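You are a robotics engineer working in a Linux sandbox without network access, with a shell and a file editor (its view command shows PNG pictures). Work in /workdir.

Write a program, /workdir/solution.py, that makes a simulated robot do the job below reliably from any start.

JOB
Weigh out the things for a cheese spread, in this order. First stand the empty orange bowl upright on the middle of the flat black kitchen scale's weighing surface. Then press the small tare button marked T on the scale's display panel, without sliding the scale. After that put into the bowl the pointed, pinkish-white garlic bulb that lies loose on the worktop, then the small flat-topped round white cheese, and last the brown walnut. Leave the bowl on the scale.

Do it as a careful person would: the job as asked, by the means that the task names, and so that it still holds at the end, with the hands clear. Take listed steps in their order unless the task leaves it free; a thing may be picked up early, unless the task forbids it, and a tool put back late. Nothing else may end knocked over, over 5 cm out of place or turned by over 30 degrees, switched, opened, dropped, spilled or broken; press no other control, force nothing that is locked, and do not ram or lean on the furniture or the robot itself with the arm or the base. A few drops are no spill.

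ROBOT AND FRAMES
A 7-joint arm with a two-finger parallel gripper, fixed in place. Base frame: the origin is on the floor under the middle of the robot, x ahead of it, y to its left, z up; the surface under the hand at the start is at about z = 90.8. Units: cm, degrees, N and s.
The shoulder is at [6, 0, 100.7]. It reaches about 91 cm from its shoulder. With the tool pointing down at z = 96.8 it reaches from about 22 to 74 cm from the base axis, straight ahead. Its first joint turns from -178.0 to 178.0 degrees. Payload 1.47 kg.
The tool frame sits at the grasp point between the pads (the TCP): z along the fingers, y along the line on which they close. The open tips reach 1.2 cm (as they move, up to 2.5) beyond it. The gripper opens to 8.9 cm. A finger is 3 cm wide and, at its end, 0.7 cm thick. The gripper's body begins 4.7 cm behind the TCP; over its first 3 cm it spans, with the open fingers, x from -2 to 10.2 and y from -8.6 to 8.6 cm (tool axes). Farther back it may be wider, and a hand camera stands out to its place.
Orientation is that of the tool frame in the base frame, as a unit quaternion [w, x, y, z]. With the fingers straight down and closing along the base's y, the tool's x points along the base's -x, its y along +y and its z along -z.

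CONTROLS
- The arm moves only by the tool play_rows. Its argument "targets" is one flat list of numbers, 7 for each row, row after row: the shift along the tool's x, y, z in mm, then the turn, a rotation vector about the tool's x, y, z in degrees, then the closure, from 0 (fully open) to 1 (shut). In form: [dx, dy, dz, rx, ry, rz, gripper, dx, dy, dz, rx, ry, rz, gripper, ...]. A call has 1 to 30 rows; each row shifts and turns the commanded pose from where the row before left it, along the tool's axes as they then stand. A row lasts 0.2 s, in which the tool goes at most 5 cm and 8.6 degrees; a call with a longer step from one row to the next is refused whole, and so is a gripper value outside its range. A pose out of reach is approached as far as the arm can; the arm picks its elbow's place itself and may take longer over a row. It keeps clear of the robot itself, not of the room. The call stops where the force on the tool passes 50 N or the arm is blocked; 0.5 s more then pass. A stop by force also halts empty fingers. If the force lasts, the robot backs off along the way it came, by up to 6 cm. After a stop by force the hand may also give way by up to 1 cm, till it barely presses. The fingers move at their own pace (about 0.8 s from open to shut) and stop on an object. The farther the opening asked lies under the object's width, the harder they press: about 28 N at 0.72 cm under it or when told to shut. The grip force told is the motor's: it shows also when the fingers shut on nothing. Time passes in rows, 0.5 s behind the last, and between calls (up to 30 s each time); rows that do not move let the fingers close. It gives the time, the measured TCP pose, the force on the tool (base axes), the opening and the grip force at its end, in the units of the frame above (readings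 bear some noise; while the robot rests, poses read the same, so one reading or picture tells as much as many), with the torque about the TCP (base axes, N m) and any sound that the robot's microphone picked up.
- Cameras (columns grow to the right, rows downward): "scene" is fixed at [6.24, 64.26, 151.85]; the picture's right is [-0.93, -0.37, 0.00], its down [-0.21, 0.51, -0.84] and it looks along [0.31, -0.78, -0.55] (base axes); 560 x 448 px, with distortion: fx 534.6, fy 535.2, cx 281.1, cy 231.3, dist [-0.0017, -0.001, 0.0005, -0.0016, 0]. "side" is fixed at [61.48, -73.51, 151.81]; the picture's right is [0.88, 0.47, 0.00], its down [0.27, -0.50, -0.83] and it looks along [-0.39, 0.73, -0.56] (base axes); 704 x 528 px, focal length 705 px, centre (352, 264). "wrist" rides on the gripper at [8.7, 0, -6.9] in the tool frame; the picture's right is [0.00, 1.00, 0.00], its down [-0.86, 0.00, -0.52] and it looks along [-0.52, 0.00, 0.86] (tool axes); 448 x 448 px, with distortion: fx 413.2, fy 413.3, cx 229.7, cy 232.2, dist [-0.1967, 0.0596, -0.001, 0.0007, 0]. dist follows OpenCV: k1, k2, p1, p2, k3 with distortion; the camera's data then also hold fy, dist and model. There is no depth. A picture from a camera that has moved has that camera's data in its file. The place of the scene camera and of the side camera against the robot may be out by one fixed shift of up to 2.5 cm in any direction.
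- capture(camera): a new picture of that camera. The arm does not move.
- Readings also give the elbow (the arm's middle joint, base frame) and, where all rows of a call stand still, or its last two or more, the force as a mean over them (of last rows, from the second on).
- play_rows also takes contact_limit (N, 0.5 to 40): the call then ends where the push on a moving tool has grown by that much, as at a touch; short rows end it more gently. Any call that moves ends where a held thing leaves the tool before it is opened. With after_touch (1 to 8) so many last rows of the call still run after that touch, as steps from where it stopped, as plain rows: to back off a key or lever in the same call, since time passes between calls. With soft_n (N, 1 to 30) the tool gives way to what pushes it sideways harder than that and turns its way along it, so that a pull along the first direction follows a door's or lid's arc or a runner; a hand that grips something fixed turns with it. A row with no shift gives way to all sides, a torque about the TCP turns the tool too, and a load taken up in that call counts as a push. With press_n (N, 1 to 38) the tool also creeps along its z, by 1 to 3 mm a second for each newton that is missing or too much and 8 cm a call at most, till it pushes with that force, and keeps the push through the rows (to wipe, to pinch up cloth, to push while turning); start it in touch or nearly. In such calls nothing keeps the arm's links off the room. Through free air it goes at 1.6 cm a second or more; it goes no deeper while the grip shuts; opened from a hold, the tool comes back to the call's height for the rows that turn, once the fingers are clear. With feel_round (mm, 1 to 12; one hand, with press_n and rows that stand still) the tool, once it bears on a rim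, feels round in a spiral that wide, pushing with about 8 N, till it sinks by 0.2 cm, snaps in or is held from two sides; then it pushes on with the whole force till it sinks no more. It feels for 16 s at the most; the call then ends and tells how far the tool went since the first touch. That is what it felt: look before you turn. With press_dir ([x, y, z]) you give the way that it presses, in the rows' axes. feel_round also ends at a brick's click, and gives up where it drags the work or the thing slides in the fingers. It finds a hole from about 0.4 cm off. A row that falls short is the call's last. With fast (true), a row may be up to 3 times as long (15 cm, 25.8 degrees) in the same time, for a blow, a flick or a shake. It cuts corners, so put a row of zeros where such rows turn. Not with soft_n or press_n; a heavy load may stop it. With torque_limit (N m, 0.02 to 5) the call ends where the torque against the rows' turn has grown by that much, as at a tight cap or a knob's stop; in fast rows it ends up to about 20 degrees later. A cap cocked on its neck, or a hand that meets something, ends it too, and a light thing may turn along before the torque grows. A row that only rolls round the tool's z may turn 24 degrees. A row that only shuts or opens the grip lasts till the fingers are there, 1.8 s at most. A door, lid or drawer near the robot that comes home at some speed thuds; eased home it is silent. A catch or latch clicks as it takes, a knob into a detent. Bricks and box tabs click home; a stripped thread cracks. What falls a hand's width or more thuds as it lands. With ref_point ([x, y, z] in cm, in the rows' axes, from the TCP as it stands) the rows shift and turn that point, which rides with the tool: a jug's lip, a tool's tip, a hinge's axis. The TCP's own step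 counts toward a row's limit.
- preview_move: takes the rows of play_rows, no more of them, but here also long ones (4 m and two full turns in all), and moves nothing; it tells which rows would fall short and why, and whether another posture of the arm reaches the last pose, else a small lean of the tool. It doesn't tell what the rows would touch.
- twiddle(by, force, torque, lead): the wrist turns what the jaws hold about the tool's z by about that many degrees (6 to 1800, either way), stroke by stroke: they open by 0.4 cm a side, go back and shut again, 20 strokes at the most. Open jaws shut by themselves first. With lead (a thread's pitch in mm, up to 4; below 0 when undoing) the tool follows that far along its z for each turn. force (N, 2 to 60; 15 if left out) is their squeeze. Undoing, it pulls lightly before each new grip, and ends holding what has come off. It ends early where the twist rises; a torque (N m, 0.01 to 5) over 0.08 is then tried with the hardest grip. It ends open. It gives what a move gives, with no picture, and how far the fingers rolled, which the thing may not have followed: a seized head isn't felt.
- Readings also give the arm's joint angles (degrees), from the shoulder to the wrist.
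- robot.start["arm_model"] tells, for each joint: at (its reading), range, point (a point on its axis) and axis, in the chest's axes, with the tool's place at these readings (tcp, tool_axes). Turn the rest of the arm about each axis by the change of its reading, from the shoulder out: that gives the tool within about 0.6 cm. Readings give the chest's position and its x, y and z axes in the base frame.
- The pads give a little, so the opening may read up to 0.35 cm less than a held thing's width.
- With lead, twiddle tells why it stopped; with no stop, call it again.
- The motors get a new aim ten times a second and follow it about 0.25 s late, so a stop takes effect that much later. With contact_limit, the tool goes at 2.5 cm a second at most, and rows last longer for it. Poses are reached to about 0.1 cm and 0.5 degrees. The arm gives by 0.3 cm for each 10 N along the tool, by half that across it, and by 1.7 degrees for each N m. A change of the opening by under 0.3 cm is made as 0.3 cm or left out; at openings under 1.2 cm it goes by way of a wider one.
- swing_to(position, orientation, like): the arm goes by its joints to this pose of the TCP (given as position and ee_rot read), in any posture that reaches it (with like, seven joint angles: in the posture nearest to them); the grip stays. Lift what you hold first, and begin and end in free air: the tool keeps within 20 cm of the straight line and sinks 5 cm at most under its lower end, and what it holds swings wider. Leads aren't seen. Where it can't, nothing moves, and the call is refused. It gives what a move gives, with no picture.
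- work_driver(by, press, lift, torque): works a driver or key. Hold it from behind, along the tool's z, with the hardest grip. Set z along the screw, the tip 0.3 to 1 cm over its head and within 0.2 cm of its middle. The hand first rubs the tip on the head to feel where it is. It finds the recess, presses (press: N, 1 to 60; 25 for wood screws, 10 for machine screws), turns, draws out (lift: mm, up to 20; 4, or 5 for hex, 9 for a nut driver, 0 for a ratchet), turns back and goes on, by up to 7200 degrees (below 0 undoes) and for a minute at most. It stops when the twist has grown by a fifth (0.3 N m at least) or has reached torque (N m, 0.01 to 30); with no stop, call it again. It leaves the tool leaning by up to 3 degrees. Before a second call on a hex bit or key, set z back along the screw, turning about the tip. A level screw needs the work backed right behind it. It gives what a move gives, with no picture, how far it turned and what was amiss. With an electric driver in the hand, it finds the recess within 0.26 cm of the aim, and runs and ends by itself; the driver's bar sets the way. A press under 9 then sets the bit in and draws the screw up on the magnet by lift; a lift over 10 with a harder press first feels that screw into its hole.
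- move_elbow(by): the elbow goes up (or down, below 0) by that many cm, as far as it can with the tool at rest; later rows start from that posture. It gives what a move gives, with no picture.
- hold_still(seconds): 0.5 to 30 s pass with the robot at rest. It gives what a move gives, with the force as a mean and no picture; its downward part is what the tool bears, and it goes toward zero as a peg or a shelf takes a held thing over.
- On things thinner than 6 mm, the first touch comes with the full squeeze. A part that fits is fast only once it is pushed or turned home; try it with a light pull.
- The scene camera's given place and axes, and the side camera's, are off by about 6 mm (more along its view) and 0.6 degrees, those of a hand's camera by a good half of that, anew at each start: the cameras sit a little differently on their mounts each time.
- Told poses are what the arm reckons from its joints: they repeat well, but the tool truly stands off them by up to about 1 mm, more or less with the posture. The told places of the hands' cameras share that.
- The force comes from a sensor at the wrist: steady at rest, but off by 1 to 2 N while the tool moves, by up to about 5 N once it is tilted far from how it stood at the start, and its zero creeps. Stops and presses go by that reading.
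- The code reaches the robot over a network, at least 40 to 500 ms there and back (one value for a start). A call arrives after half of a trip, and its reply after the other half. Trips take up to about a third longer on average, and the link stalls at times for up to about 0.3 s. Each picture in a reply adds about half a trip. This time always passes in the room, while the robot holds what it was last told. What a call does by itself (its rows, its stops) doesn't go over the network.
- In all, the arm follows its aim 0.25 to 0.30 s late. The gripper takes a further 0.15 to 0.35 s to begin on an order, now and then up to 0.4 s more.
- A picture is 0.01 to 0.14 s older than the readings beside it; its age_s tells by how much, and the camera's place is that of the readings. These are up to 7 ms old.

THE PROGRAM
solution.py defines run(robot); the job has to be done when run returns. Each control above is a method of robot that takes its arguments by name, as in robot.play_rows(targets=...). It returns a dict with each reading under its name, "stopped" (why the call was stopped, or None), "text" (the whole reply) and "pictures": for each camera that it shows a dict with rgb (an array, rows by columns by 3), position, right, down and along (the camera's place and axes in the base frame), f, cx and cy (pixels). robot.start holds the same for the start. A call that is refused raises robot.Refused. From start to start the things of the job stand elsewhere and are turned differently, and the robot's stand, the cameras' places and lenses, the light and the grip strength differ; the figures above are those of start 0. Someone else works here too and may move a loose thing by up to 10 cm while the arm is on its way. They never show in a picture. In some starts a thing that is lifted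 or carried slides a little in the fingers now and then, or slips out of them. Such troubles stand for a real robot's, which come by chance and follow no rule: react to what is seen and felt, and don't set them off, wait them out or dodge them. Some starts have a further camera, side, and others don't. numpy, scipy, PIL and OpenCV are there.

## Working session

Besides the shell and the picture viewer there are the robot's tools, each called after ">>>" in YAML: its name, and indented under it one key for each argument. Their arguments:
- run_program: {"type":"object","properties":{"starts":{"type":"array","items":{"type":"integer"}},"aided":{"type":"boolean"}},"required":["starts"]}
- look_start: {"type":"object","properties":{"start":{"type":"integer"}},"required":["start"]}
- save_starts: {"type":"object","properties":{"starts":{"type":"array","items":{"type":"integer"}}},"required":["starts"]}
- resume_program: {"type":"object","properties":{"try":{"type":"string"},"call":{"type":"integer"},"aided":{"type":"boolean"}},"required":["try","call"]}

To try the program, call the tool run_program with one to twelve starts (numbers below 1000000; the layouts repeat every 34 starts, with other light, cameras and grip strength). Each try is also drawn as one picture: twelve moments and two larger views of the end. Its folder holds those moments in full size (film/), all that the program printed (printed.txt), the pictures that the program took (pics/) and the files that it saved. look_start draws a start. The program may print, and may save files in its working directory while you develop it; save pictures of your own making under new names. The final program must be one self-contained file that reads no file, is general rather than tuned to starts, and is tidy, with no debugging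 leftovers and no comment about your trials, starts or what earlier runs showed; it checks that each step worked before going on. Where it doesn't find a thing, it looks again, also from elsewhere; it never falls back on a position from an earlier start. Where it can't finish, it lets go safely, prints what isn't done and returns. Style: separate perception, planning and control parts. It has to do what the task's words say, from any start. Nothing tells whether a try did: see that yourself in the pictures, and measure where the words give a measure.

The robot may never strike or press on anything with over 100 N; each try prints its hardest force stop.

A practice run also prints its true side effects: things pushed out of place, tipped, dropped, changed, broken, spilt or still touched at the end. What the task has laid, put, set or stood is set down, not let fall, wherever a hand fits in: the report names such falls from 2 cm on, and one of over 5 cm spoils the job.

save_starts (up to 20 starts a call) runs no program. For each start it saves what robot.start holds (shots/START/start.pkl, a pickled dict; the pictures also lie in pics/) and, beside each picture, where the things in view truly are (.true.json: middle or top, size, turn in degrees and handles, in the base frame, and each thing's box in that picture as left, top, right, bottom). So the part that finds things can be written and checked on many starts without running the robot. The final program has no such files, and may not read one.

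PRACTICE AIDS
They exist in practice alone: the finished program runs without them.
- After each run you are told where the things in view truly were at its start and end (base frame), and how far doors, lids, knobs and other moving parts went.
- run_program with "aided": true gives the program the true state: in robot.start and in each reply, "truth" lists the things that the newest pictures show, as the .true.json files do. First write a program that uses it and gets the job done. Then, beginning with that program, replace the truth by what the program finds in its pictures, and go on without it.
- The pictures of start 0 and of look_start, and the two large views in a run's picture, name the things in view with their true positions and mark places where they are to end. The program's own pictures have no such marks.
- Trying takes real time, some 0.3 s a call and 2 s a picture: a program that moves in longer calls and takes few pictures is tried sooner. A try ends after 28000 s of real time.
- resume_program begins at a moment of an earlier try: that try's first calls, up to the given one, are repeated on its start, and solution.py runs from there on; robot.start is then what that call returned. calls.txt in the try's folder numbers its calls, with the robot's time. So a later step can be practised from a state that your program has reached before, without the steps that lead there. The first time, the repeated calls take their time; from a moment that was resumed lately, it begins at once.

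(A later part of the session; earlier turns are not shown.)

```bash
cd /workdir && ls -la . dev dev/parts && cat dev/parts/a_base.py dev/parts/b_perception.py
```

```text
.:
total 32
drwxr-xr-x  7 agent agent 4096 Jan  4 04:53 .
drwxr-xr-x 22 root  root  4096 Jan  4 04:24 ..
drwxr-xr-x  3 agent agent 4096 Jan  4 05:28 dev
drwxr-xr-x  2 agent agent 4096 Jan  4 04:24 pics
drwxr-xr-x 18 agent agent 4096 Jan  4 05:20 runs
drwxr-xr-x 42 agent agent 4096 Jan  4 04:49 shots
-rw-r--r--  1 agent agent 3807 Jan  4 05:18 solution.py
drwxr-xr-x  3 agent agent 4096 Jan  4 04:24 start0

dev:
total 3472
drwxr-xr-x 3 agent agent    4096 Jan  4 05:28 .
drwxr-xr-x 7 agent agent    4096 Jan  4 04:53 ..
-rw-r--r-- 1 agent agent    1382 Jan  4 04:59 cam.py
-rw-r--r-- 1 agent agent    2573 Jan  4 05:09 common.py
-rw-r--r-- 1 agent agent    1126 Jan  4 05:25 data.py
-rw-r--r-- 1 agent agent     860 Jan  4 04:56 e2.py
-rw-r--r-- 1 agent agent    2754 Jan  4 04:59 e3.py
-rw-r--r-- 1 agent agent    1115 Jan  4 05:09 e4.py
-rw-r--r-- 1 agent agent    1234 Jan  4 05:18 e5.py
-rw-r--r-- 1 agent agent    1015 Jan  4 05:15 hand.py
-rw-r--r-- 1 agent agent  227637 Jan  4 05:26 m1.png
-rw-r--r-- 1 agent agent 3249434 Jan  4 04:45 m2.png
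-rw-r--r-- 1 agent agent     568 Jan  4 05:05 mlog.py
-rw-r--r-- 1 agent agent     478 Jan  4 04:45 mont.py
-rw-r--r-- 1 agent agent    3494 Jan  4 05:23 mvs.py
drwxr-xr-x 2 agent agent    4096 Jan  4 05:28 parts
-rw-r--r-- 1 agent agent    1334 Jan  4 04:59 prof.py
-rw-r--r-- 1 agent agent     523 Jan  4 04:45 summ.py
-rw-r--r-- 1 agent agent    1474 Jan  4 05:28 t_all.py
-rw-r--r-- 1 agent agent    1247 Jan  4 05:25 t_blob.py

dev/parts:
total 40
drwxr-xr-x 2 agent agent  4096 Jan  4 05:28 .
drwxr-xr-x 3 agent agent  4096 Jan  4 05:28 ..
-rw-r--r-- 1 agent agent  4633 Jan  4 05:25 a_base.py
-rw-r--r-- 1 agent agent  7647 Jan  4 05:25 b_perception.py
-rw-r--r-- 1 agent agent 16328 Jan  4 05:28 c_perception2.py
"""Weigh out garlic, cheese and a walnut into a bowl on a kitchen scale.

The file has four parts: perception (pictures to places), planning (places to
hand poses and paths), control (poses to robot calls) and the job, which runs
the steps in order and checks each one.  Units are cm, degrees, N and s.
"""
from dataclasses import dataclass, replace
from itertools import product

import cv2
import numpy as np
from scipy import ndimage
from scipy.optimize import least_squares
from scipy.spatial import cKDTree
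from scipy.spatial.transform import Rotation

# =============================================================================
# The robot and the things
# =============================================================================

UP = np.array([0.0, 0.0, 1.0])
SHOULDER = np.array([6.0, 0.0, 100.7])
WRIST_BEHIND, WRIST_ASIDE = 24.7, 7.6       # the wrist joint against the TCP
ARM_REACH = 62.0                            # shoulder to wrist, short of stretched
FULL_OPENING = 8.9
CAMERA_AT = np.array([8.7, 0.0, -6.9])      # in the tool frame
CAMERA_AIM = np.array([-0.42, 0.0, 0.907])  # a line of sight that clears the fingertips
ROUGH_WORKTOP = 91.0                        # only until the height has been measured

# The scale's frame: origin in the middle of the weighing surface, x to the right, y away from the display.
SCALE_HEIGHT = 1.8
SCALE_CORNERS = np.array([[-8.5, -12.8], [8.5, 9.2]])
DISPLAY_SIZE = np.array([6.05, 2.45])
DISPLAY_AT = np.array([0.0, -10.35, 0.0])
BUTTON_AT = np.array([5.45, -10.35, 0.3])
BUTTON_TRAVEL = 0.2
BRAND_AT = np.array([0.0, 7.35, 0.0])

BOWL_HEIGHT = 7.0
BOWL_RADIUS = 6.65
BOWL_STRIPE = (6.4, 6.75)                   # radius and height of the white stripe on the rim
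BOWL_WALL_LEAN = 18.0
BOWL_INSIDE = np.array([[0.0, 1.5], [2.0, 1.5], [3.4, 2.2], [4.4, 3.2], [5.0, 4.2],
                        [5.45, 5.2], [5.8, 6.2], [6.05, 7.0]])      # radius, height


@dataclass(frozen=True)
class Kind:
    """What is known beforehand about a small thing on the worktop."""
    name: str
    colour: str
    length: tuple           # range of the longest extent of its outline
    radius: float
    height: float
    middle: float           # height of its middle over its base
    grip_width: tuple = ()  # range of the opening when it is held
    squeeze: float = 0.0    # how far under its width the opening is set
    tip_height: float = 0.0  # height of the fingertips over its base in a grip


GARLIC = Kind("garlic", "white", (4.0, 5.45), 2.35, 4.8, 2.0, (3.6, 5.3), 0.40, 0.6)
CHEESE = Kind("cheese", "white", (5.55, 7.2), 3.05, 3.0, 1.5, (2.6, 6.6), 0.22, 0.6)
WALNUT = Kind("walnut", "brown", (2.6, 4.5), 1.8, 3.0, 1.3, (2.2, 4.2), 0.40, 0.3)
TIN = Kind("tin", "green", (6.5, 10.5), 4.2, 4.7, 2.3)
INGREDIENTS = (GARLIC, CHEESE, WALNUT)


class Trouble(Exception):
    """An attempt at a step did not work."""


def heading(degrees):
    """The level unit vector with this bearing."""
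    return np.array([np.cos(np.radians(degrees)), np.sin(np.radians(degrees)), 0.0])


def bearing(vector):
    return float(np.degrees(np.arctan2(vector[1], vector[0])))


def wrap(degrees):
    return (degrees + 180.0) % 360.0 - 180.0


def level_distance(a, b):
    return float(np.hypot(a[0] - b[0], a[1] - b[1]))


def turn(rotation_vector):
    """The rotation matrix of a rotation vector in degrees."""
    return Rotation.from_rotvec(rotation_vector, degrees=True).as_matrix()


def fingertip_depth(opening):
    """How far the fingertips stand beyond the TCP; the fingers swing on links."""
    return float(np.sqrt(5.47 ** 2 - (opening / 2 - 0.85) ** 2) - 2.95)


@dataclass(frozen=True)
class Pose:
    """A frame in the base frame: its origin, and its axes as columns."""
    at: np.ndarray
    axes: np.ndarray

    def place(self, local):
        return self.at + np.asarray(local, float) @ self.axes.T

    def local(self, points):
        return (np.asarray(points, float) - self.at) @ self.axes

    def shifted(self, shift):
        return Pose(self.at + shift, self.axes)

    def backed(self, distance):
        """The pose drawn back along its own z."""
        return self.shifted(-distance * self.axes[:, 2])

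    def angle_to(self, other):
        return float(np.degrees(Rotation.from_matrix(self.axes.T @ other.axes).magnitude()))


@dataclass(frozen=True)
class Bowl:
    foot: np.ndarray        # the middle of its base
    oval: np.ndarray        # cosine and sine parts of the rim's departure from a circle

    def extra_radius(self, degrees):
        return self.oval @ np.array([np.cos(np.radians(2 * degrees)), np.sin(np.radians(2 * degrees))])


# =============================================================================
# Perception
# =============================================================================

class View:
    """A picture of the wrist camera with its projection and what the hand hides in it."""

    def __init__(self, picture, tool, opening, mount=np.zeros(6), held=()):
        self.rgb = np.ascontiguousarray(picture["rgb"][..., :3])
        self.lens = np.array([[picture["f"], 0, picture["cx"]],
                              [0, picture.get("fy", picture["f"]), picture["cy"]], [0, 0, 1.0]])
        self.distortion = np.array(picture.get("dist", np.zeros(5)), float)
        u, _, vt = np.linalg.svd(np.array([picture[key] for key in ("right", "down", "along")], float).T)
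        self.told = Pose(np.array(picture["position"], float), u @ vt)
        self.remount(mount)
        self.visible = self._visible(tool, opening, held)
        self.blob_cache = {}

    def remount(self, mount):
        """Correct the camera's told place by a shift and a turn in its own axes."""
        self.camera = Pose(self.told.place(mount[:3]), self.told.axes @ turn(mount[3:]))

    def project(self, points):
        local = self.camera.local(points)
        x, y = (np.clip(local[..., i] / np.maximum(local[..., 2], 0.1), -1.2, 1.2) for i in (0, 1))
        k1, k2, p1, p2, k3 = self.distortion
        r2 = x * x + y * y
        gain = 1 + r2 * (k1 + r2 * (k2 + r2 * k3))
        bent = np.stack([x * gain + 2 * p1 * x * y + p2 * (r2 + 2 * x * x),
                         y * gain + p1 * (r2 + 2 * y * y) + 2 * p2 * x * y], -1)
        return bent * np.diag(self.lens)[:2] + self.lens[:2, 2]

    def rays(self, pixels):
        pixels = np.asarray(pixels, float)
        flat = cv2.undistortPointsIter(pixels.reshape(-1, 1, 2), self.lens, self.distortion, None, None,
                                       (cv2.TERM_CRITERIA_COUNT, 15, 0)).reshape(-1, 2)
        rays = np.c_[flat, np.ones(len(flat))] @ self.camera.axes.T
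        return (rays / np.linalg.norm(rays, axis=1, keepdims=True)).reshape(pixels.shape[:-1] + (3,))

    def on_level(self, pixels, z):
        """Where the lines of sight of these pixels meet the level plane at height z."""
        rays = self.rays(pixels)
        return self.camera.at + rays * ((z - self.camera.at[2]) / np.minimum(rays[..., 2:], -0.05))

    def sample(self, image, points):
        pixels = self.project(points)
        return ndimage.map_coordinates(image, [pixels[..., 1], pixels[..., 0]], order=1, output=np.float32)

    def sees(self, points):
        return self.sample(self.visible, points) > 0.99

    def channel(self, colour):
        """An image in which things of this colour are bright and the worktop is dark."""
        red, green, blue = cv2.split(cv2.GaussianBlur(self.rgb.astype(np.float32), (0, 0), 0.8))
        if colour == "white":
            return np.minimum(np.minimum(red, green), blue)
        if colour == "green":
            return np.maximum(3 * (green - red), 0)
        if colour == "orange":
            return np.maximum(red - blue, 0)
        return red

    def _visible(self, tool, opening, held):
        visible = np.zeros(self.rgb.shape[:2], np.uint8)
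        visible[2:-2, 2:-2] = 1
        sections = ((fingertip_depth(opening) + 0.2, 1.0), (0.0, 1.7), (-2.5, 3.4))
        hidden = [[(x, side * (opening / 2 + y), z) for x in (-1.8, 1.8) for z, thick in sections for y in (-0.3, thick)]
                  for side in (-1, 1)]
        corners = np.array(list(product((-0.8, 0.8), repeat=3)))
        hidden += [sphere[:3] + sphere[3] * corners for sphere in held]
        for part in hidden:
            cv2.fillConvexPoly(visible, cv2.convexHull(self.project(tool.place(part)).astype(np.int32)), 0)
        return visible


# ---- Compact patches of one colour --------------------------------------------

@dataclass(frozen=True)
class Blob:
    view: View
    pixel: np.ndarray       # its middle
    outline: np.ndarray     # its convex outline across the line of sight, at unit distance
    across: np.ndarray      # the two axes of that outline in the base frame
    rgb: np.ndarray
    sharpness: float

    def at(self, z):
        return self.view.on_level(self.pixel, z)

    def widths(self, middle):
        """Its extents along 36 directions, if its middle lies at this point."""
        angles = np.radians(np.arange(0, 180, 5))
        spans = np.ptp(self.outline @ np.array([np.cos(angles), np.sin(angles)]), axis=0)
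        return spans * np.linalg.norm(middle - self.view.camera.at)

    def width_along(self, direction, middle):
        inplane = self.across @ direction
        span = np.ptp(self.outline @ (inplane / np.linalg.norm(inplane)))
        return float(span * np.linalg.norm(middle - self.view.camera.at))

    def hue_saturation(self):
        hue, saturation, _ = cv2.cvtColor(self.rgb.astype(np.float32)[None, None], cv2.COLOR_RGB2HSV)[0, 0]
        return wrap(float(hue)), float(saturation)


def make_blob(view, contour, sharpness):
    hull = cv2.convexHull(contour)
    rays = view.rays(hull[:, 0])
    sight = rays.mean(0) / np.linalg.norm(rays.mean(0))
    right = np.cross(view.camera.axes[:, 1], sight)
    right /= np.linalg.norm(right)
    across = np.array([right, np.cross(sight, right)])
    outline = (rays / (rays @ sight)[:, None]) @ across.T
    moments = cv2.moments((1000 * outline).astype(np.float32))
    middle = np.array([moments["m10"], moments["m01"]]) / moments["m00"] / 1000
    inside = cv2.fillPoly(np.zeros(view.visible.shape, np.uint8), [contour], 1) > 0
    return Blob(view, view.project(view.camera.at + 30 * (sight + middle @ across)), outline - middle, across,
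                np.median(view.rgb[inside], axis=0), sharpness)


def find_blobs(view, colour):
    """Wholly visible, nearly convex patches that stand out in a colour, each cut where its edge is sharpest."""
    if colour in view.blob_cache:
        return view.blob_cache[colour]
    image = view.channel(colour)
    shade = np.log(image + 25)
    edges = np.hypot(cv2.Sobel(shade, cv2.CV_32F, 1, 0), cv2.Sobel(shade, cv2.CV_32F, 0, 1)) / 8
    kernel = cv2.getStructuringElement(cv2.MORPH_ELLIPSE, (7, 7))
    found = []
    for threshold in np.geomspace(30, 230, 26):
        mask = cv2.morphologyEx((image > threshold).astype(np.uint8), cv2.MORPH_CLOSE, np.ones((3, 3)))
        mask = cv2.morphologyEx(ndimage.binary_fill_holes(mask).astype(np.uint8) if colour == "orange" else mask,
                                cv2.MORPH_OPEN, kernel)
        contours, links = cv2.findContours(mask, cv2.RETR_CCOMP, cv2.CHAIN_APPROX_NONE)
        for contour, link in zip(contours, links[0] if contours else ()):
            area = cv2.contourArea(contour)
            columns, rows = contour[:, 0].T
            if link[3] >= 0 or area < 150 or not view.visible[rows, columns].all():
                continue
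            sharpness = float(np.mean(np.percentile(edges[rows, columns], (10, 30, 50))))
            if area > 0.86 * cv2.contourArea(cv2.convexHull(contour)) and sharpness > 0.025:
                found.append((sharpness, area, contour[:, 0].mean(0), contour))
    kept = []
    for sharpness, area, middle, contour in sorted(found, key=lambda entry: -entry[0]):
        if all(np.linalg.norm(middle - other[2]) > 0.4 * np.sqrt(max(area, other[1]))
               or max(area, other[1]) > 3 * min(area, other[1]) for other in kept):
            kept.append((sharpness, area, middle, contour))
    view.blob_cache[colour] = [make_blob(view, contour, sharpness) for sharpness, _, _, contour in kept]
    return view.blob_cache[colour]
```

```bash
cd /workdir && cat dev/parts/c_perception2.py
```

```text
def has_colour(blob, colour):
    hue, saturation = blob.hue_saturation()
    if colour == "white":
        return saturation < 0.5 and blob.rgb.max() > 90 and (saturation < 0.15 or -45 < hue < 100)
    if colour == "brown":
        return 8 < hue < 50 and 0.38 < saturation < 0.86 and blob.rgb.max() > 55
    if colour == "green":
        return 85 < hue < 175 and saturation > 0.25
    return -5 < hue < 40 and saturation > 0.6


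def surround_share(blob, middle, radius):
    """The brightness round a blob as a share of its own."""
    ring = middle + (radius + 0.9) * np.array([heading(angle) for angle in range(0, 360, 15)])
    return float(np.median(blob.view.sample(blob.view.rgb.max(2), ring)) / blob.rgb.max())


# ---- The small things ---------------------------------------------------------

def sightings(view, kind, worktop):
    """The blobs of a view that look like this kind of thing lying on the dark worktop."""
    found = []
    for blob in find_blobs(view, kind.colour):
        middle = blob.at(worktop + kind.middle)
        widths = blob.widths(middle)
        if (has_colour(blob, kind.colour) and kind.length[0] < widths.max() < kind.length[1]
                and widths.min() > (0.78 if kind is GARLIC else 0.48) * widths.max() and blob.sharpness > 0.06
                and surround_share(blob, middle, widths.max() / 2) < 0.8):
            found.append(blob)
    return found


def triangulate(blobs, expected_z, weight=0.05):
    """The point nearest to the blobs' lines of sight, drawn lightly to a height, and its worst miss."""
    rays = [blob.view.rays(blob.pixel) for blob in blobs]
    normals = [np.eye(3) - np.outer(ray, ray) for ray in rays]
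    rows = np.vstack(normals + [weight * UP])
    values = np.concatenate([normal @ blob.view.camera.at for normal, blob in zip(normals, blobs)]
                            + [[weight * expected_z]])
    point = np.linalg.lstsq(rows, values, rcond=None)[0]
    misses = (rows @ point - values)[:-1].reshape(-1, 3)
    return point, float(np.linalg.norm(misses, axis=1).max())


def rank_places(views, kind, worktop):
    """Places where this kind of thing seems to lie, those on which the most views agree first."""
    z = worktop + kind.middle
    loose = [(blob, blob.at(z)) for view in views for blob in sightings(view, kind, worktop)]
    ranked = []
    while loose:
        seed = max(loose, key=lambda one: sum(level_distance(one[1], other[1]) < 1.5 for other in loose))[1]
        group = [one for one in loose if level_distance(one[1], seed) < 1.5]
        loose = [one for one in loose if level_distance(one[1], seed) >= 1.5]
        place = np.median([at for _, at in group], axis=0)
        ring = place + (kind.radius + 0.5) * np.array([heading(angle) for angle in range(0, 360, 45)])
        in_view = max(sum(view.sees(ring).all() for view in views), len(group))
        agreement = len(group) / (in_view + 1)
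        if agreement > 0.2:
            ranked.append((agreement * np.mean([blob.sharpness for blob, _ in group]), place))
    return [place for _, place in sorted(ranked, key=lambda entry: -entry[0])]


# ---- The bowl -----------------------------------------------------------------

def rim_pixels(view, bowl, reach):
    """Bearings and pixels of the white stripe, sought this far either side of the bowl's supposed rim."""
    image = view.channel("white")
    steps = np.arange(-reach - 0.7, reach + 0.7, 0.05)
    angles, pixels = [], []
    for angle in range(0, 360, 5):
        radii = BOWL_STRIPE[0] + bowl.extra_radius(angle) + steps
        line = bowl.foot + BOWL_STRIPE[1] * UP + radii[:, None] * heading(angle)
        profile = view.sample(image, line)
        ridge = profile[14:-14] - np.maximum(profile[:-28], profile[28:])
        weights = np.maximum(ridge - 0.4 * ridge.max(), 0)
        if ridge.max() > 15:
            point = weights @ line[14:-14] / weights.sum()
            if view.sees(point + np.outer([-0.6, 0.0, 0.6], heading(angle))).all():
                angles.append(angle)
                pixels.append(view.project(point))
    return np.array(angles), np.array(pixels)


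def fit_bowl(view, foot, free_height=False):
    """The upright bowl near this foot point, fitted to the stripe on its rim; None if it is not there."""
    bowl = Bowl(np.array(foot, float), np.zeros(2))
    for reach in (1.6, 0.9, 0.6):
        angles, pixels = rim_pixels(view, bowl, reach)
        if len(angles) < 30:
            return None
        outward = np.array([heading(angle) for angle in angles])
        sight = -view.rays(pixels)
        # The stripe runs on both faces of the wall, and the face turned to the camera shows more of it.
        facing = np.sum(sight * (outward - 0.25 * UP), axis=1)
        radius = BOWL_STRIPE[0] + 0.2 * np.clip(facing / 0.4 + 0.5, -1, 1)

        def misfit(x):
            offsets = view.on_level(pixels, x[2] + BOWL_STRIPE[1]) - x[:3]
            wanted = radius + Bowl(x[:3], x[3:]).extra_radius(angles)
            return np.r_[np.hypot(offsets[:, 0], offsets[:, 1]) - wanted, 0.3 * x[3:],
                         (x[2] - foot[2]) * (0.01 if free_height else 30.0)]

        fit = least_squares(misfit, np.r_[bowl.foot, bowl.oval], loss="cauchy", f_scale=0.15)
        bowl = Bowl(fit.x[:3], fit.x[3:])
    matching = np.sum(np.abs(fit.fun[:-3]) < 0.2)
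    return bowl if matching >= max(30, 0.7 * len(angles)) and np.hypot(*bowl.oval) < 0.45 else None


def find_bowl(view, worktop):
    """The upright bowl in a view, on the worktop or on the scale; None if it is not wholly seen."""
    for blob in find_blobs(view, "orange"):
        middle = blob.at(worktop + 6.3)
        if has_colour(blob, "orange") and 12.0 < blob.widths(middle).max() < 16.5:
            for base in (worktop, worktop + SCALE_HEIGHT):
                bowl = fit_bowl(view, blob.at(base + 6.5) - 6.5 * UP, free_height=True)
                if bowl and -2.0 < bowl.foot[2] - worktop < 4.0:
                    return bowl
    return None


def flat_patch(view, image, frame, size, step):
    """An image resampled on a rectangle of a frame's x-y plane, with the points of its cells."""
    x, y = np.meshgrid(*(np.arange(-side / 2, side / 2 + step / 2, step) for side in size))
    points = frame.place(np.stack([x, y, np.zeros_like(x)], -1))
    return view.sample(image, points), points


def bowl_inside(view, bowl, height):
    """The bowl's inside on a level grid at a height over its foot: the colours, the points, and what is in view."""
    frame = Pose(bowl.foot + height * UP, np.eye(3))
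    layers = [flat_patch(view, view.rgb[..., i], frame, (16, 16), 0.1) for i in range(3)]
    points = layers[0][1]
    at_rim = view.on_level(view.project(points), bowl.foot[2] + BOWL_STRIPE[1]) - bowl.foot
    inside = view.sees(points) & (np.hypot(at_rim[..., 0], at_rim[..., 1]) < BOWL_STRIPE[0] - 0.75)
    return cv2.GaussianBlur(np.stack([layer[0] for layer in layers], -1), (0, 0), 1.0), points, inside


def pale_contents(view, bowl, height):
    """A mask, on the grid of bowl_inside, of the pale things in the bowl."""
    colours, _, inside = bowl_inside(view, bowl, height)
    paleness = (colours[..., 2] + 5) / (colours[..., 0] + 5)
    bare = np.percentile(paleness[inside], 20)
    mask = ndimage.binary_fill_holes(inside & (paleness > bare + 0.22))
    return cv2.morphologyEx(mask.astype(np.uint8), cv2.MORPH_OPEN,
                            cv2.getStructuringElement(cv2.MORPH_ELLIPSE, (17, 17))) > 0


def changed_area(before, bowl_before, after, bowl_after):
    """The area of the bowl's inside whose colour differs between two like views, in square cm."""
    (first, _, seen), (second, _, seen_again) = bowl_inside(before, bowl_before, 5.0), bowl_inside(after, bowl_after, 5.0)
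    inside = seen & seen_again
    change = np.log((second + 15) / (first + 15))
    change = np.linalg.norm(change - np.median(change[inside], axis=0), axis=-1)
    return 0.01 * cv2.morphologyEx((inside & (change > 0.25)).astype(np.uint8), cv2.MORPH_OPEN, np.ones((7, 7))).sum()


# ---- The scale ----------------------------------------------------------------

MARKS = {"display": (DISPLAY_AT, (7.2, 3.3)),                   # place on the scale, window to search
         "button": (BUTTON_AT + [0.0, 0.14, 0.0], (2.0, 2.0)),
         "brand": (BRAND_AT, (6.6, 2.6))}


def scale_frame(x, y, z, yaw):
    return Pose(np.array([x, y, z]), turn(yaw * UP))


def find_mark(view, scale, name):
    """The pixel of the middle of a bright mark that should lie near its place on the scale, or None."""
    place, window = MARKS[name]
    patch, points = flat_patch(view, view.channel("white"), Pose(scale.place(place), scale.axes), window, 0.05)
    dark, bright = np.percentile(patch, (15, 99))
    mask = (patch > (dark + bright) / 2).astype(np.uint8)
    border = np.r_[mask[0], mask[-1], mask[:, 0], mask[:, -1]]
    if not view.sees(points).all() or bright < 1.4 * dark + 12 or border.mean() > 0.1:
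        return None
    count, labels = cv2.connectedComponents(cv2.dilate(mask, np.ones((7, 11))))
    mask &= labels == 1 + np.argmax([mask[labels == label].sum() for label in range(1, count)])
    _, _, width, height = 0.05 * np.array(cv2.boundingRect(mask))
    wanted = {"display": DISPLAY_SIZE, "button": (0.85, 1.0), "brand": (4.15, 0.75)}[name]
    if abs(width - wanted[0]) > 0.55 or abs(height - wanted[1]) > 0.55:
        return None
    if name == "display":
        cv2.fillConvexPoly(mask, cv2.convexHull(cv2.findNonZero(mask)), 1)
    return view.project(points[mask > 0].mean(0))


def find_marks(view, scale):
    """The scale's marks that a view shows, as (view, name, pixel)."""
    found = [(view, name, find_mark(view, scale, name)) for name in MARKS]
    return [mark for mark in found if mark[2] is not None]


def mark_misses(marks, scale):
    return np.concatenate([view.project(scale.place(MARKS[name][0])) - pixel for view, name, pixel in marks])


def fit_scale(marks, scale, free_height=False):
    """The scale's frame that explains these marks best."""
    def misfit(x):
        return np.r_[mark_misses(marks, scale_frame(*x)), (x[2] - scale.at[2]) * (0.1 if free_height else 300.0)]

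    return scale_frame(*least_squares(misfit, np.r_[scale.at, bearing(scale.axes[:, 0])], loss="soft_l1").x)


def find_scale(view, z):
    """The scale's frame from its display and tare button, taking its top to be at height z; or None."""
    image = view.channel("white")
    for threshold in np.geomspace(215, 60, 10):
        mask = cv2.morphologyEx((image > threshold).astype(np.uint8), cv2.MORPH_CLOSE, np.ones((5, 5)))
        for contour in cv2.findContours(mask, cv2.RETR_LIST, cv2.CHAIN_APPROX_SIMPLE)[0]:
            if cv2.contourArea(contour) < 200:
                continue
            hull = view.on_level(cv2.convexHull(contour)[:, 0], z)[:, :2].astype(np.float32)
            middle, size, angle = cv2.minAreaRect(hull)
            if np.abs(sorted(size, reverse=True) - DISPLAY_SIZE).max() > 0.55 or cv2.contourArea(hull) < 0.84 * np.prod(size):
                continue
            for yaw in angle + (0 if size[0] > size[1] else 90) + np.array([0, 180]):
                scale = scale_frame(*(np.r_[middle, z] - turn(yaw * UP) @ DISPLAY_AT), yaw)
                marks = find_marks(view, scale)
                if {"display", "button"} <= {name for _, name, _ in marks}:
                    return fit_scale(find_marks(view, fit_scale(marks, scale)) or marks, scale)
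    return None


def calibrate(marks, scale, height_known=False):
    """The camera's mounting error and the scale's frame from marks seen from several sides, and the misfit in pixels."""
    views = {id(view): view for view, _, _ in marks}.values()

    def misfit(x):
        for view in views:
            view.remount(x[:6])
        return np.r_[mark_misses(marks, scale_frame(*x[6:])) / 0.4, x[:3] / 0.3, x[3:6] / 0.35,
                     (x[8] - scale.at[2]) / (0.05 if height_known else 3.0)]

    fit = least_squares(misfit, np.r_[np.zeros(6), scale.at, bearing(scale.axes[:, 0])], loss="soft_l1", f_scale=2.0)
    return fit.x[:6], scale_frame(*fit.x[6:]), float(0.4 * np.sqrt(np.mean(misfit(fit.x)[:-7] ** 2)))


def display_shows_zero(view, scale):
    """Whether the display reads "0 g": two signs, the first of them a ring with one tall hole."""
    patch, _ = flat_patch(view, view.channel("white"), Pose(scale.place(DISPLAY_AT), scale.axes), DISPLAY_SIZE - 0.3, 0.03)
    ink = patch < np.mean(np.percentile(patch, (3, 70)))
    signs = [part[0] for part in ndimage.find_objects(ndimage.label(ink.sum(0) > 3)[0]) if part[0].stop - part[0].start > 6]
    if len(signs) != 2:
        return False
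    first = np.pad(ink[:, signs[0]], 1)
    holes = ndimage.find_objects(ndimage.label(ndimage.binary_fill_holes(first) & ~first)[0])
    return any(0.03 * (rows.stop - rows.start) > 0.7 for rows, _ in holes)


# ---- Whatever else stands on the worktop --------------------------------------

STEREO_SIZE = 224
STEREO_LENS = np.array([[195.0, 0, 112], [0, 195.0, 112], [0, 0, 1]])


def stereo_image(view):
    """A small undistorted grey copy of a view, with the mask of its usable pixels."""
    maps = cv2.initUndistortRectifyMap(view.lens, view.distortion, None, STEREO_LENS, (STEREO_SIZE,) * 2, cv2.CV_32FC1)
    grey = cv2.GaussianBlur(np.sqrt(view.rgb.astype(np.float32).mean(2)), (0, 0), 1.2)
    grey = cv2.remap(grey - grey.mean(), *maps, cv2.INTER_LINEAR, borderMode=cv2.BORDER_REPLICATE)
    return grey, cv2.erode(cv2.remap(view.visible, *maps, cv2.INTER_NEAREST), np.ones((5, 5)))


def sweep_levels(view, neighbours, images, worktop):
    """Points on the edges in a view, each at the height where the neighbouring views match it best."""
    def from_level(camera, z):
        return STEREO_LENS @ camera.axes.T @ np.c_[np.eye(3)[:, :2], z * UP - camera.at]

    def window_mean(image):
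        return cv2.blur(image, (9, 9))[edge]

    def mean_and_spread(image):
        mean = window_mean(image)
        return mean, np.sqrt(np.maximum(window_mean(image * image) - mean ** 2, 0) + 0.004)

    grey, usable = images[id(view)]
    edge = (np.hypot(cv2.Sobel(grey, cv2.CV_32F, 1, 0), cv2.Sobel(grey, cv2.CV_32F, 0, 1)) > 0.72) & (usable > 0)
    mean, spread = mean_and_spread(grey)
    eye = view.camera.at
    levels = eye[2] - 1 / np.linspace(1 / 150, 1 / (eye[2] - worktop - 28), 130)
    scores = np.zeros((len(levels), edge.sum()), np.float32)
    for (row, z), other in product(enumerate(levels), neighbours):
        warp = from_level(other.camera, z) @ np.linalg.inv(from_level(view.camera, z))
        moved, seen = (cv2.warpPerspective(image, warp, grey.shape, flags=cv2.INTER_LINEAR | cv2.WARP_INVERSE_MAP,
                                           borderMode=cv2.BORDER_REPLICATE) for image in images[id(other)])
        other_mean, other_spread = mean_and_spread(moved)
        match = (window_mean(moved * grey) - mean * other_mean) / (spread * other_spread)
        match *= np.minimum(1, 2 * np.minimum(spread / other_spread, other_spread / spread))
        scores[row] += seen[edge] * np.maximum(match - 0.55, -0.25)
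    best = scores.argmax(0)
    rival = np.where(np.abs(np.arange(len(levels))[:, None] - best) > 5, scores, -9).max(0)
    rows, columns = np.nonzero(edge)
    rays = np.c_[columns, rows, np.ones(len(rows))] @ np.linalg.inv(STEREO_LENS).T @ view.camera.axes.T
    points = eye + rays * ((levels[best] - eye[2]) / rays[:, 2])[:, None]
    return points[(scores.max(0) > np.maximum(0.45, rival + 0.15)) & (points[:, 2] > worktop + 2.5)]


def standing_points(views, worktop):
    """Points on things that rise from the worktop, by stereo between views that look the same way."""
    images = {id(view): stereo_image(view) for view in views}
    clouds = []
    for view in views:
        others = sorted(views, key=lambda other: np.linalg.norm(other.camera.at - view.camera.at))
        clouds.append(sweep_levels(view, others[1:5], images, worktop))
    trees = [cKDTree(cloud) for cloud in clouds if len(cloud)]
    points = np.vstack(clouds)
    points = points[sum((tree.query(points, distance_upper_bound=0.9)[0] < 1).astype(int) for tree in trees) >= 2]
    cells = np.unique(np.round(points), axis=0)
    return cells[cKDTree(cells).query_ball_point(cells, 3.5, return_length=True) >= 16]
```

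```bash
cd /workdir && cat dev/data.py dev/t_all.py dev/common.py dev/e3.py
```

```text
import sys,glob,pickle,types; import numpy as np, cv2
from scipy.spatial.transform import Rotation as Rot
def load(parts='ab'):
    src=''.join(open(f).read() for f in sorted(glob.glob('dev/parts/*.py')) if f.split('/')[-1][0] in parts)
    open('/tmp/sol_dev.py','w').write(src); sys.path.insert(0,'/tmp'); import sol_dev; return sol_dev
def views(S,f):
    log=pickle.load(open(f,'rb')); th={}; V=[]
    for r in log:
        for t in r['truth'] or []:
            if t['name']=='garlic' and t['tilt']!=16: continue
            th.setdefault(t['name'],t)
        w,x,y,z=r['ee_rot']
        if 'wrist' in r['pictures']: V.append(S.View(r['pictures']['wrist'],S.Pose(np.array(r['position']),Rot.from_quat([x,y,z,w]).as_matrix()),r['width']))
    return V,th,th['cereal bowl']['foot_top_z'][0]
LOGS=sorted(glob.glob('runs/00[78]_*/log.pkl'))
def mont(ims,n,out='dev/m1.png',W=1750):
    ims=list(ims)
    while len(ims)%n: ims.append(ims[0]*0)
    m=np.vstack([np.hstack(ims[i:i+n]) for i in range(0,len(ims),n)]); f=min(1,W/m.shape[1])
    cv2.imwrite(out,cv2.resize(m,None,fx=f,fy=f,interpolation=cv2.INTER_AREA)[...,::-1])
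import sys,time; sys.path.insert(0,'dev')
from data import *
S=load('abc')
np.set_printoptions(precision=2,suppress=True,linewidth=200)
for f in LOGS:
    V,th,z0=views(S,f); new='008' in f
    sv=V[1:22] if new else V[1:-7]; cal=V[22:26] if new else V[-7:-4]
    t0=time.time()
    found=[(v,S.find_scale(v,92.8)) for v in sv+cal]
    pan=np.array(th['kitchen scale pan']['top'])
    print(f,'scale seen',sum(s is not None for v,s in found),'false',sum(s is not None and np.linalg.norm(s.at[:2]-pan[:2])>3 for v,s in found),[s is not None for v,s in found[len(sv):]])
    marks=[m for v,s in found if s for m in S.find_marks(v,s)]
    sc=[s for v,s in found if s][0]
    mount,sc,rms=S.calibrate(marks,sc)
    print('   n',len(marks),'mount',mount,'rms %.2f'%rms,'err',sc.at-pan,'%.1f'%(S.bearing(sc.axes[:,0])-th['kitchen scale pan']['yaw']),'T',sc.place(S.BUTTON_AT)-th['kitchen scale tare button']['handles'][0], 'zero',[int(S.display_shows_zero(v,s)) for v,s in found if s])
    for v in V: v.remount(mount)
    z=sc.at[2]-1.8
    for k,n in ((S.GARLIC,'garlic'),(S.CHEESE,'goat cheese'),(S.WALNUT,'walnut'),(S.TIN,'herb tin')):
        pl=S.rank_places(sv,k,z); c=np.array(th[n]['centre'])
        print('     ',n,[np.round((p-c)[:2],1).tolist() for p in pl],end='')
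    print()
    c=np.array(th['cereal bowl']['centre'])-[0,0,3.5]
    bs=[S.find_bowl(v,z) for v in V]
    print('      bowl',[np.round(b.foot-c,2).tolist() for b in bs if b],'%.1fs'%(time.time()-t0))
import numpy as np, pickle, time
from scipy.spatial.transform import Rotation as Rot
def tool_frame(az, tilt=0.0, roll=0.0):
    base = np.array([[1,0,0],[0,-1,0],[0,0,-1.0]])
    return (Rot.from_euler('z',az,degrees=True)*Rot.from_euler('y',-tilt,degrees=True)).as_matrix()@base@Rot.from_euler('z',roll,degrees=True).as_matrix()
def quat(R):
    x,y,z,w=Rot.from_matrix(R).as_quat(); return [w,x,y,z]
def pose(r):
    w,x,y,z=r['ee_rot']; return np.array(r['position'],float),Rot.from_quat([x,y,z,w]).as_matrix()
def rows_to(p0,R0,p1,R1,g,step=4):
    rv=Rot.from_matrix(R0.T@R1).as_rotvec()
    n=int(max(1,np.ceil(np.linalg.norm(p1-p0)/step),np.ceil(np.degrees(np.linalg.norm(rv))/8)))
    out=[];R=R0
    for i in range(n):
        out+= list(R.T@(p1-p0)/n*10)+list(np.degrees(rv)/n)+[g]
        R=R@Rot.from_rotvec(rv/n).as_matrix()
    return [float(v) for v in out]
def azim(p): return float(np.degrees(np.arctan2(p[1],p[0]-6)))
class A:
    def __init__(s,robot):
        s.robot=robot; s.r=robot.start; s.g=0.0; s.log=[]; s.truth={}; s.upd(robot.start)
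    def upd(s,r):
        for t in r.get('truth') or []:
            if t['name']=='garlic' and t.get('tilt')!=16 and 'garlic' in s.truth and np.linalg.norm(np.array(t['centre'])-s.truth['garlic']['centre'])>15: continue
            s.truth[t['name']]=t
    def show(s,tag):
        r=s.r; print(tag,'t',r['t'],r['position'],'F',r['force'],'T',r['wrist_torque'],'w',r['width'],'gf',r['grasp_force'],r['stopped'],[l for l in r['text'].split('\n') if l.split(':')[0] not in('t','position','ee_rot','force','wrist_torque','width','grasp_force','joint angles','elbow','chest position','chest axes',"joints allow a turn about the tool's z of")])
    def swing(s,p,R,roll=0):
        s.r=s.robot.swing_to(position=[float(v) for v in p],orientation=quat(R),like=[azim(p),-10,0,80,0,80,roll]); s.upd(s.r)
    def go(s,p,R=None,step=4,**k):
        p0,R0=pose(s.r)
        rows=rows_to(p0,R0,np.array(p,float),R0 if R is None else R,s.g,step)
        for i in range(0,len(rows),210):
            s.r=s.robot.play_rows(targets=rows[i:i+210],**k)
            if s.r['stopped']: break
        s.upd(s.r)
    def grip(s,g,n=1):
        s.g=g; s.r=s.robot.play_rows(targets=[0,0,0,0,0,0,g]*n); s.upd(s.r)
    def pic(s,cam='wrist'):
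        c=s.robot.capture(camera=cam); r=dict(s.r); r['pictures']=c['pictures']; r['truth']=c.get('truth'); s.log.append(r); s.upd(c); return c
    def save(s): pickle.dump(s.log,open('log.pkl','wb'))
    def P(s,n):
        t=s.truth[n]; return np.array(t.get('centre',t.get('top')),float)
Z=np.array([0,0,1.0])
def unit(a): return np.array([np.cos(np.radians(a)),np.sin(np.radians(a)),0])
def G(w): return float(np.clip(1-w/8.9,0,1))
def tr(a,n):
    t=a.truth[n]; print('   ',n,t.get('centre'),t.get('tilt'),t.get('yaw'))
def run(robot):
    a=A(robot)
    a.swing([42,0,120],tool_frame(0,0))
    b=a.P('cereal bowl'); pan=a.P('kitchen scale pan'); z0=pan[2]-1.8
    phi=-90
    R=tool_frame(0,0)
    R=Rot.from_rotvec(np.cross(Z,unit(phi))*np.radians(15)).as_matrix()@R
    g=np.array([b[0],b[1],z0+6.8])+unit(phi)*6.55
    a.grip(G(4)); a.go(g-R[:,2]*10,R); a.pic()
    a.go(g,contact_limit=5); a.show('at rim'); a.pic()
    a.grip(1); a.show('shut'); a.pic(); tr(a,'cereal bowl')
    a.grip(1,3); a.show('still')
    a.go(g+Z*6,step=1.5); a.grip(1,3); a.show('lift'); a.pic(); a.pic('side'); a.pic('scene'); tr(a,'cereal bowl')
    g2=g+pan-np.array([b[0],b[1],z0])
    a.go(g2+Z*4,step=2); a.grip(1,3); a.show('over'); a.pic(); tr(a,'cereal bowl')
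    a.go(g2-Z*1,step=0.3,contact_limit=3); a.show('down'); print(g2); a.pic(); tr(a,'cereal bowl')
    a.grip(G(3.5)); a.show('open'); a.go(pose(a.r)[0]-R[:,2]*8); a.pic(); tr(a,'cereal bowl')
    T=a.P('kitchen scale tare button')
    a.go(pose(a.r)[0]+Z*8)
    a.grip(1)
    out=T-pan; yaw=np.degrees(np.arctan2(out[1],out[0])); print('yaw',yaw)
    yaw=-90
    R=tool_frame(yaw,0)
    a.go(T+Z*16,R); a.show('above T'); print(a.r['joint angles']); a.pic()
    a.go(T+Z*4); a.pic()
    a.go(T+Z*1.5,step=0.15,contact_limit=2); a.show('touch'); print(a.truth['kitchen scale tare button']); a.pic(); print(a.truth['kitchen scale tare button'])
    for i in range(3):
        a.go(pose(a.r)[0]-Z*0.15,contact_limit=6); a.grip(1,3); a.show('press'); print(a.truth['kitchen scale tare button']['now'])
        if a.r['force'][2]>9: break
    a.go(T+Z*16); a.pic()
    a.grip(0)
    for n,w,dz in (('garlic',4.8,2.6),('goat cheese',6.0,2.3),('walnut',3.1,2.7)):
        c=a.P(n); R=tool_frame(azim(c)+(50 if n!='walnut' else 90),0)
        a.go(np.array([c[0],c[1],z0+18]),R); a.grip(G(min(8.9,w+2.4)))
        g=np.array([c[0],c[1],z0+dz])
        a.go(g+Z*4); a.go(g,contact_limit=4); a.show('at '+n); a.pic()
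        for ww in np.arange(w+0.6,w-1.5,-0.31):
            a.grip(G(ww)); a.show('  ask %.2f'%ww)
            if a.r['grasp_force']>3: break
        a.go(g+Z*12); a.grip(a.g,3); a.show('lifted'); a.pic(); tr(a,n)
        R=tool_frame(0,0)
        a.go([pan[0],pan[1],z0+15],R); a.pic(); tr(a,n)
        a.go([pan[0],pan[1],z0+9]);
        a.go([pan[0],pan[1],z0+3],step=0.3,contact_limit=3); a.show('in bowl'); a.pic(); tr(a,n)
        a.grip(G(a.r['width']+1.0)); a.show('released'); tr(a,n)
        a.go([pan[0],pan[1],z0+20]); a.pic(); tr(a,n); tr(a,'cereal bowl')
    a.save()
```

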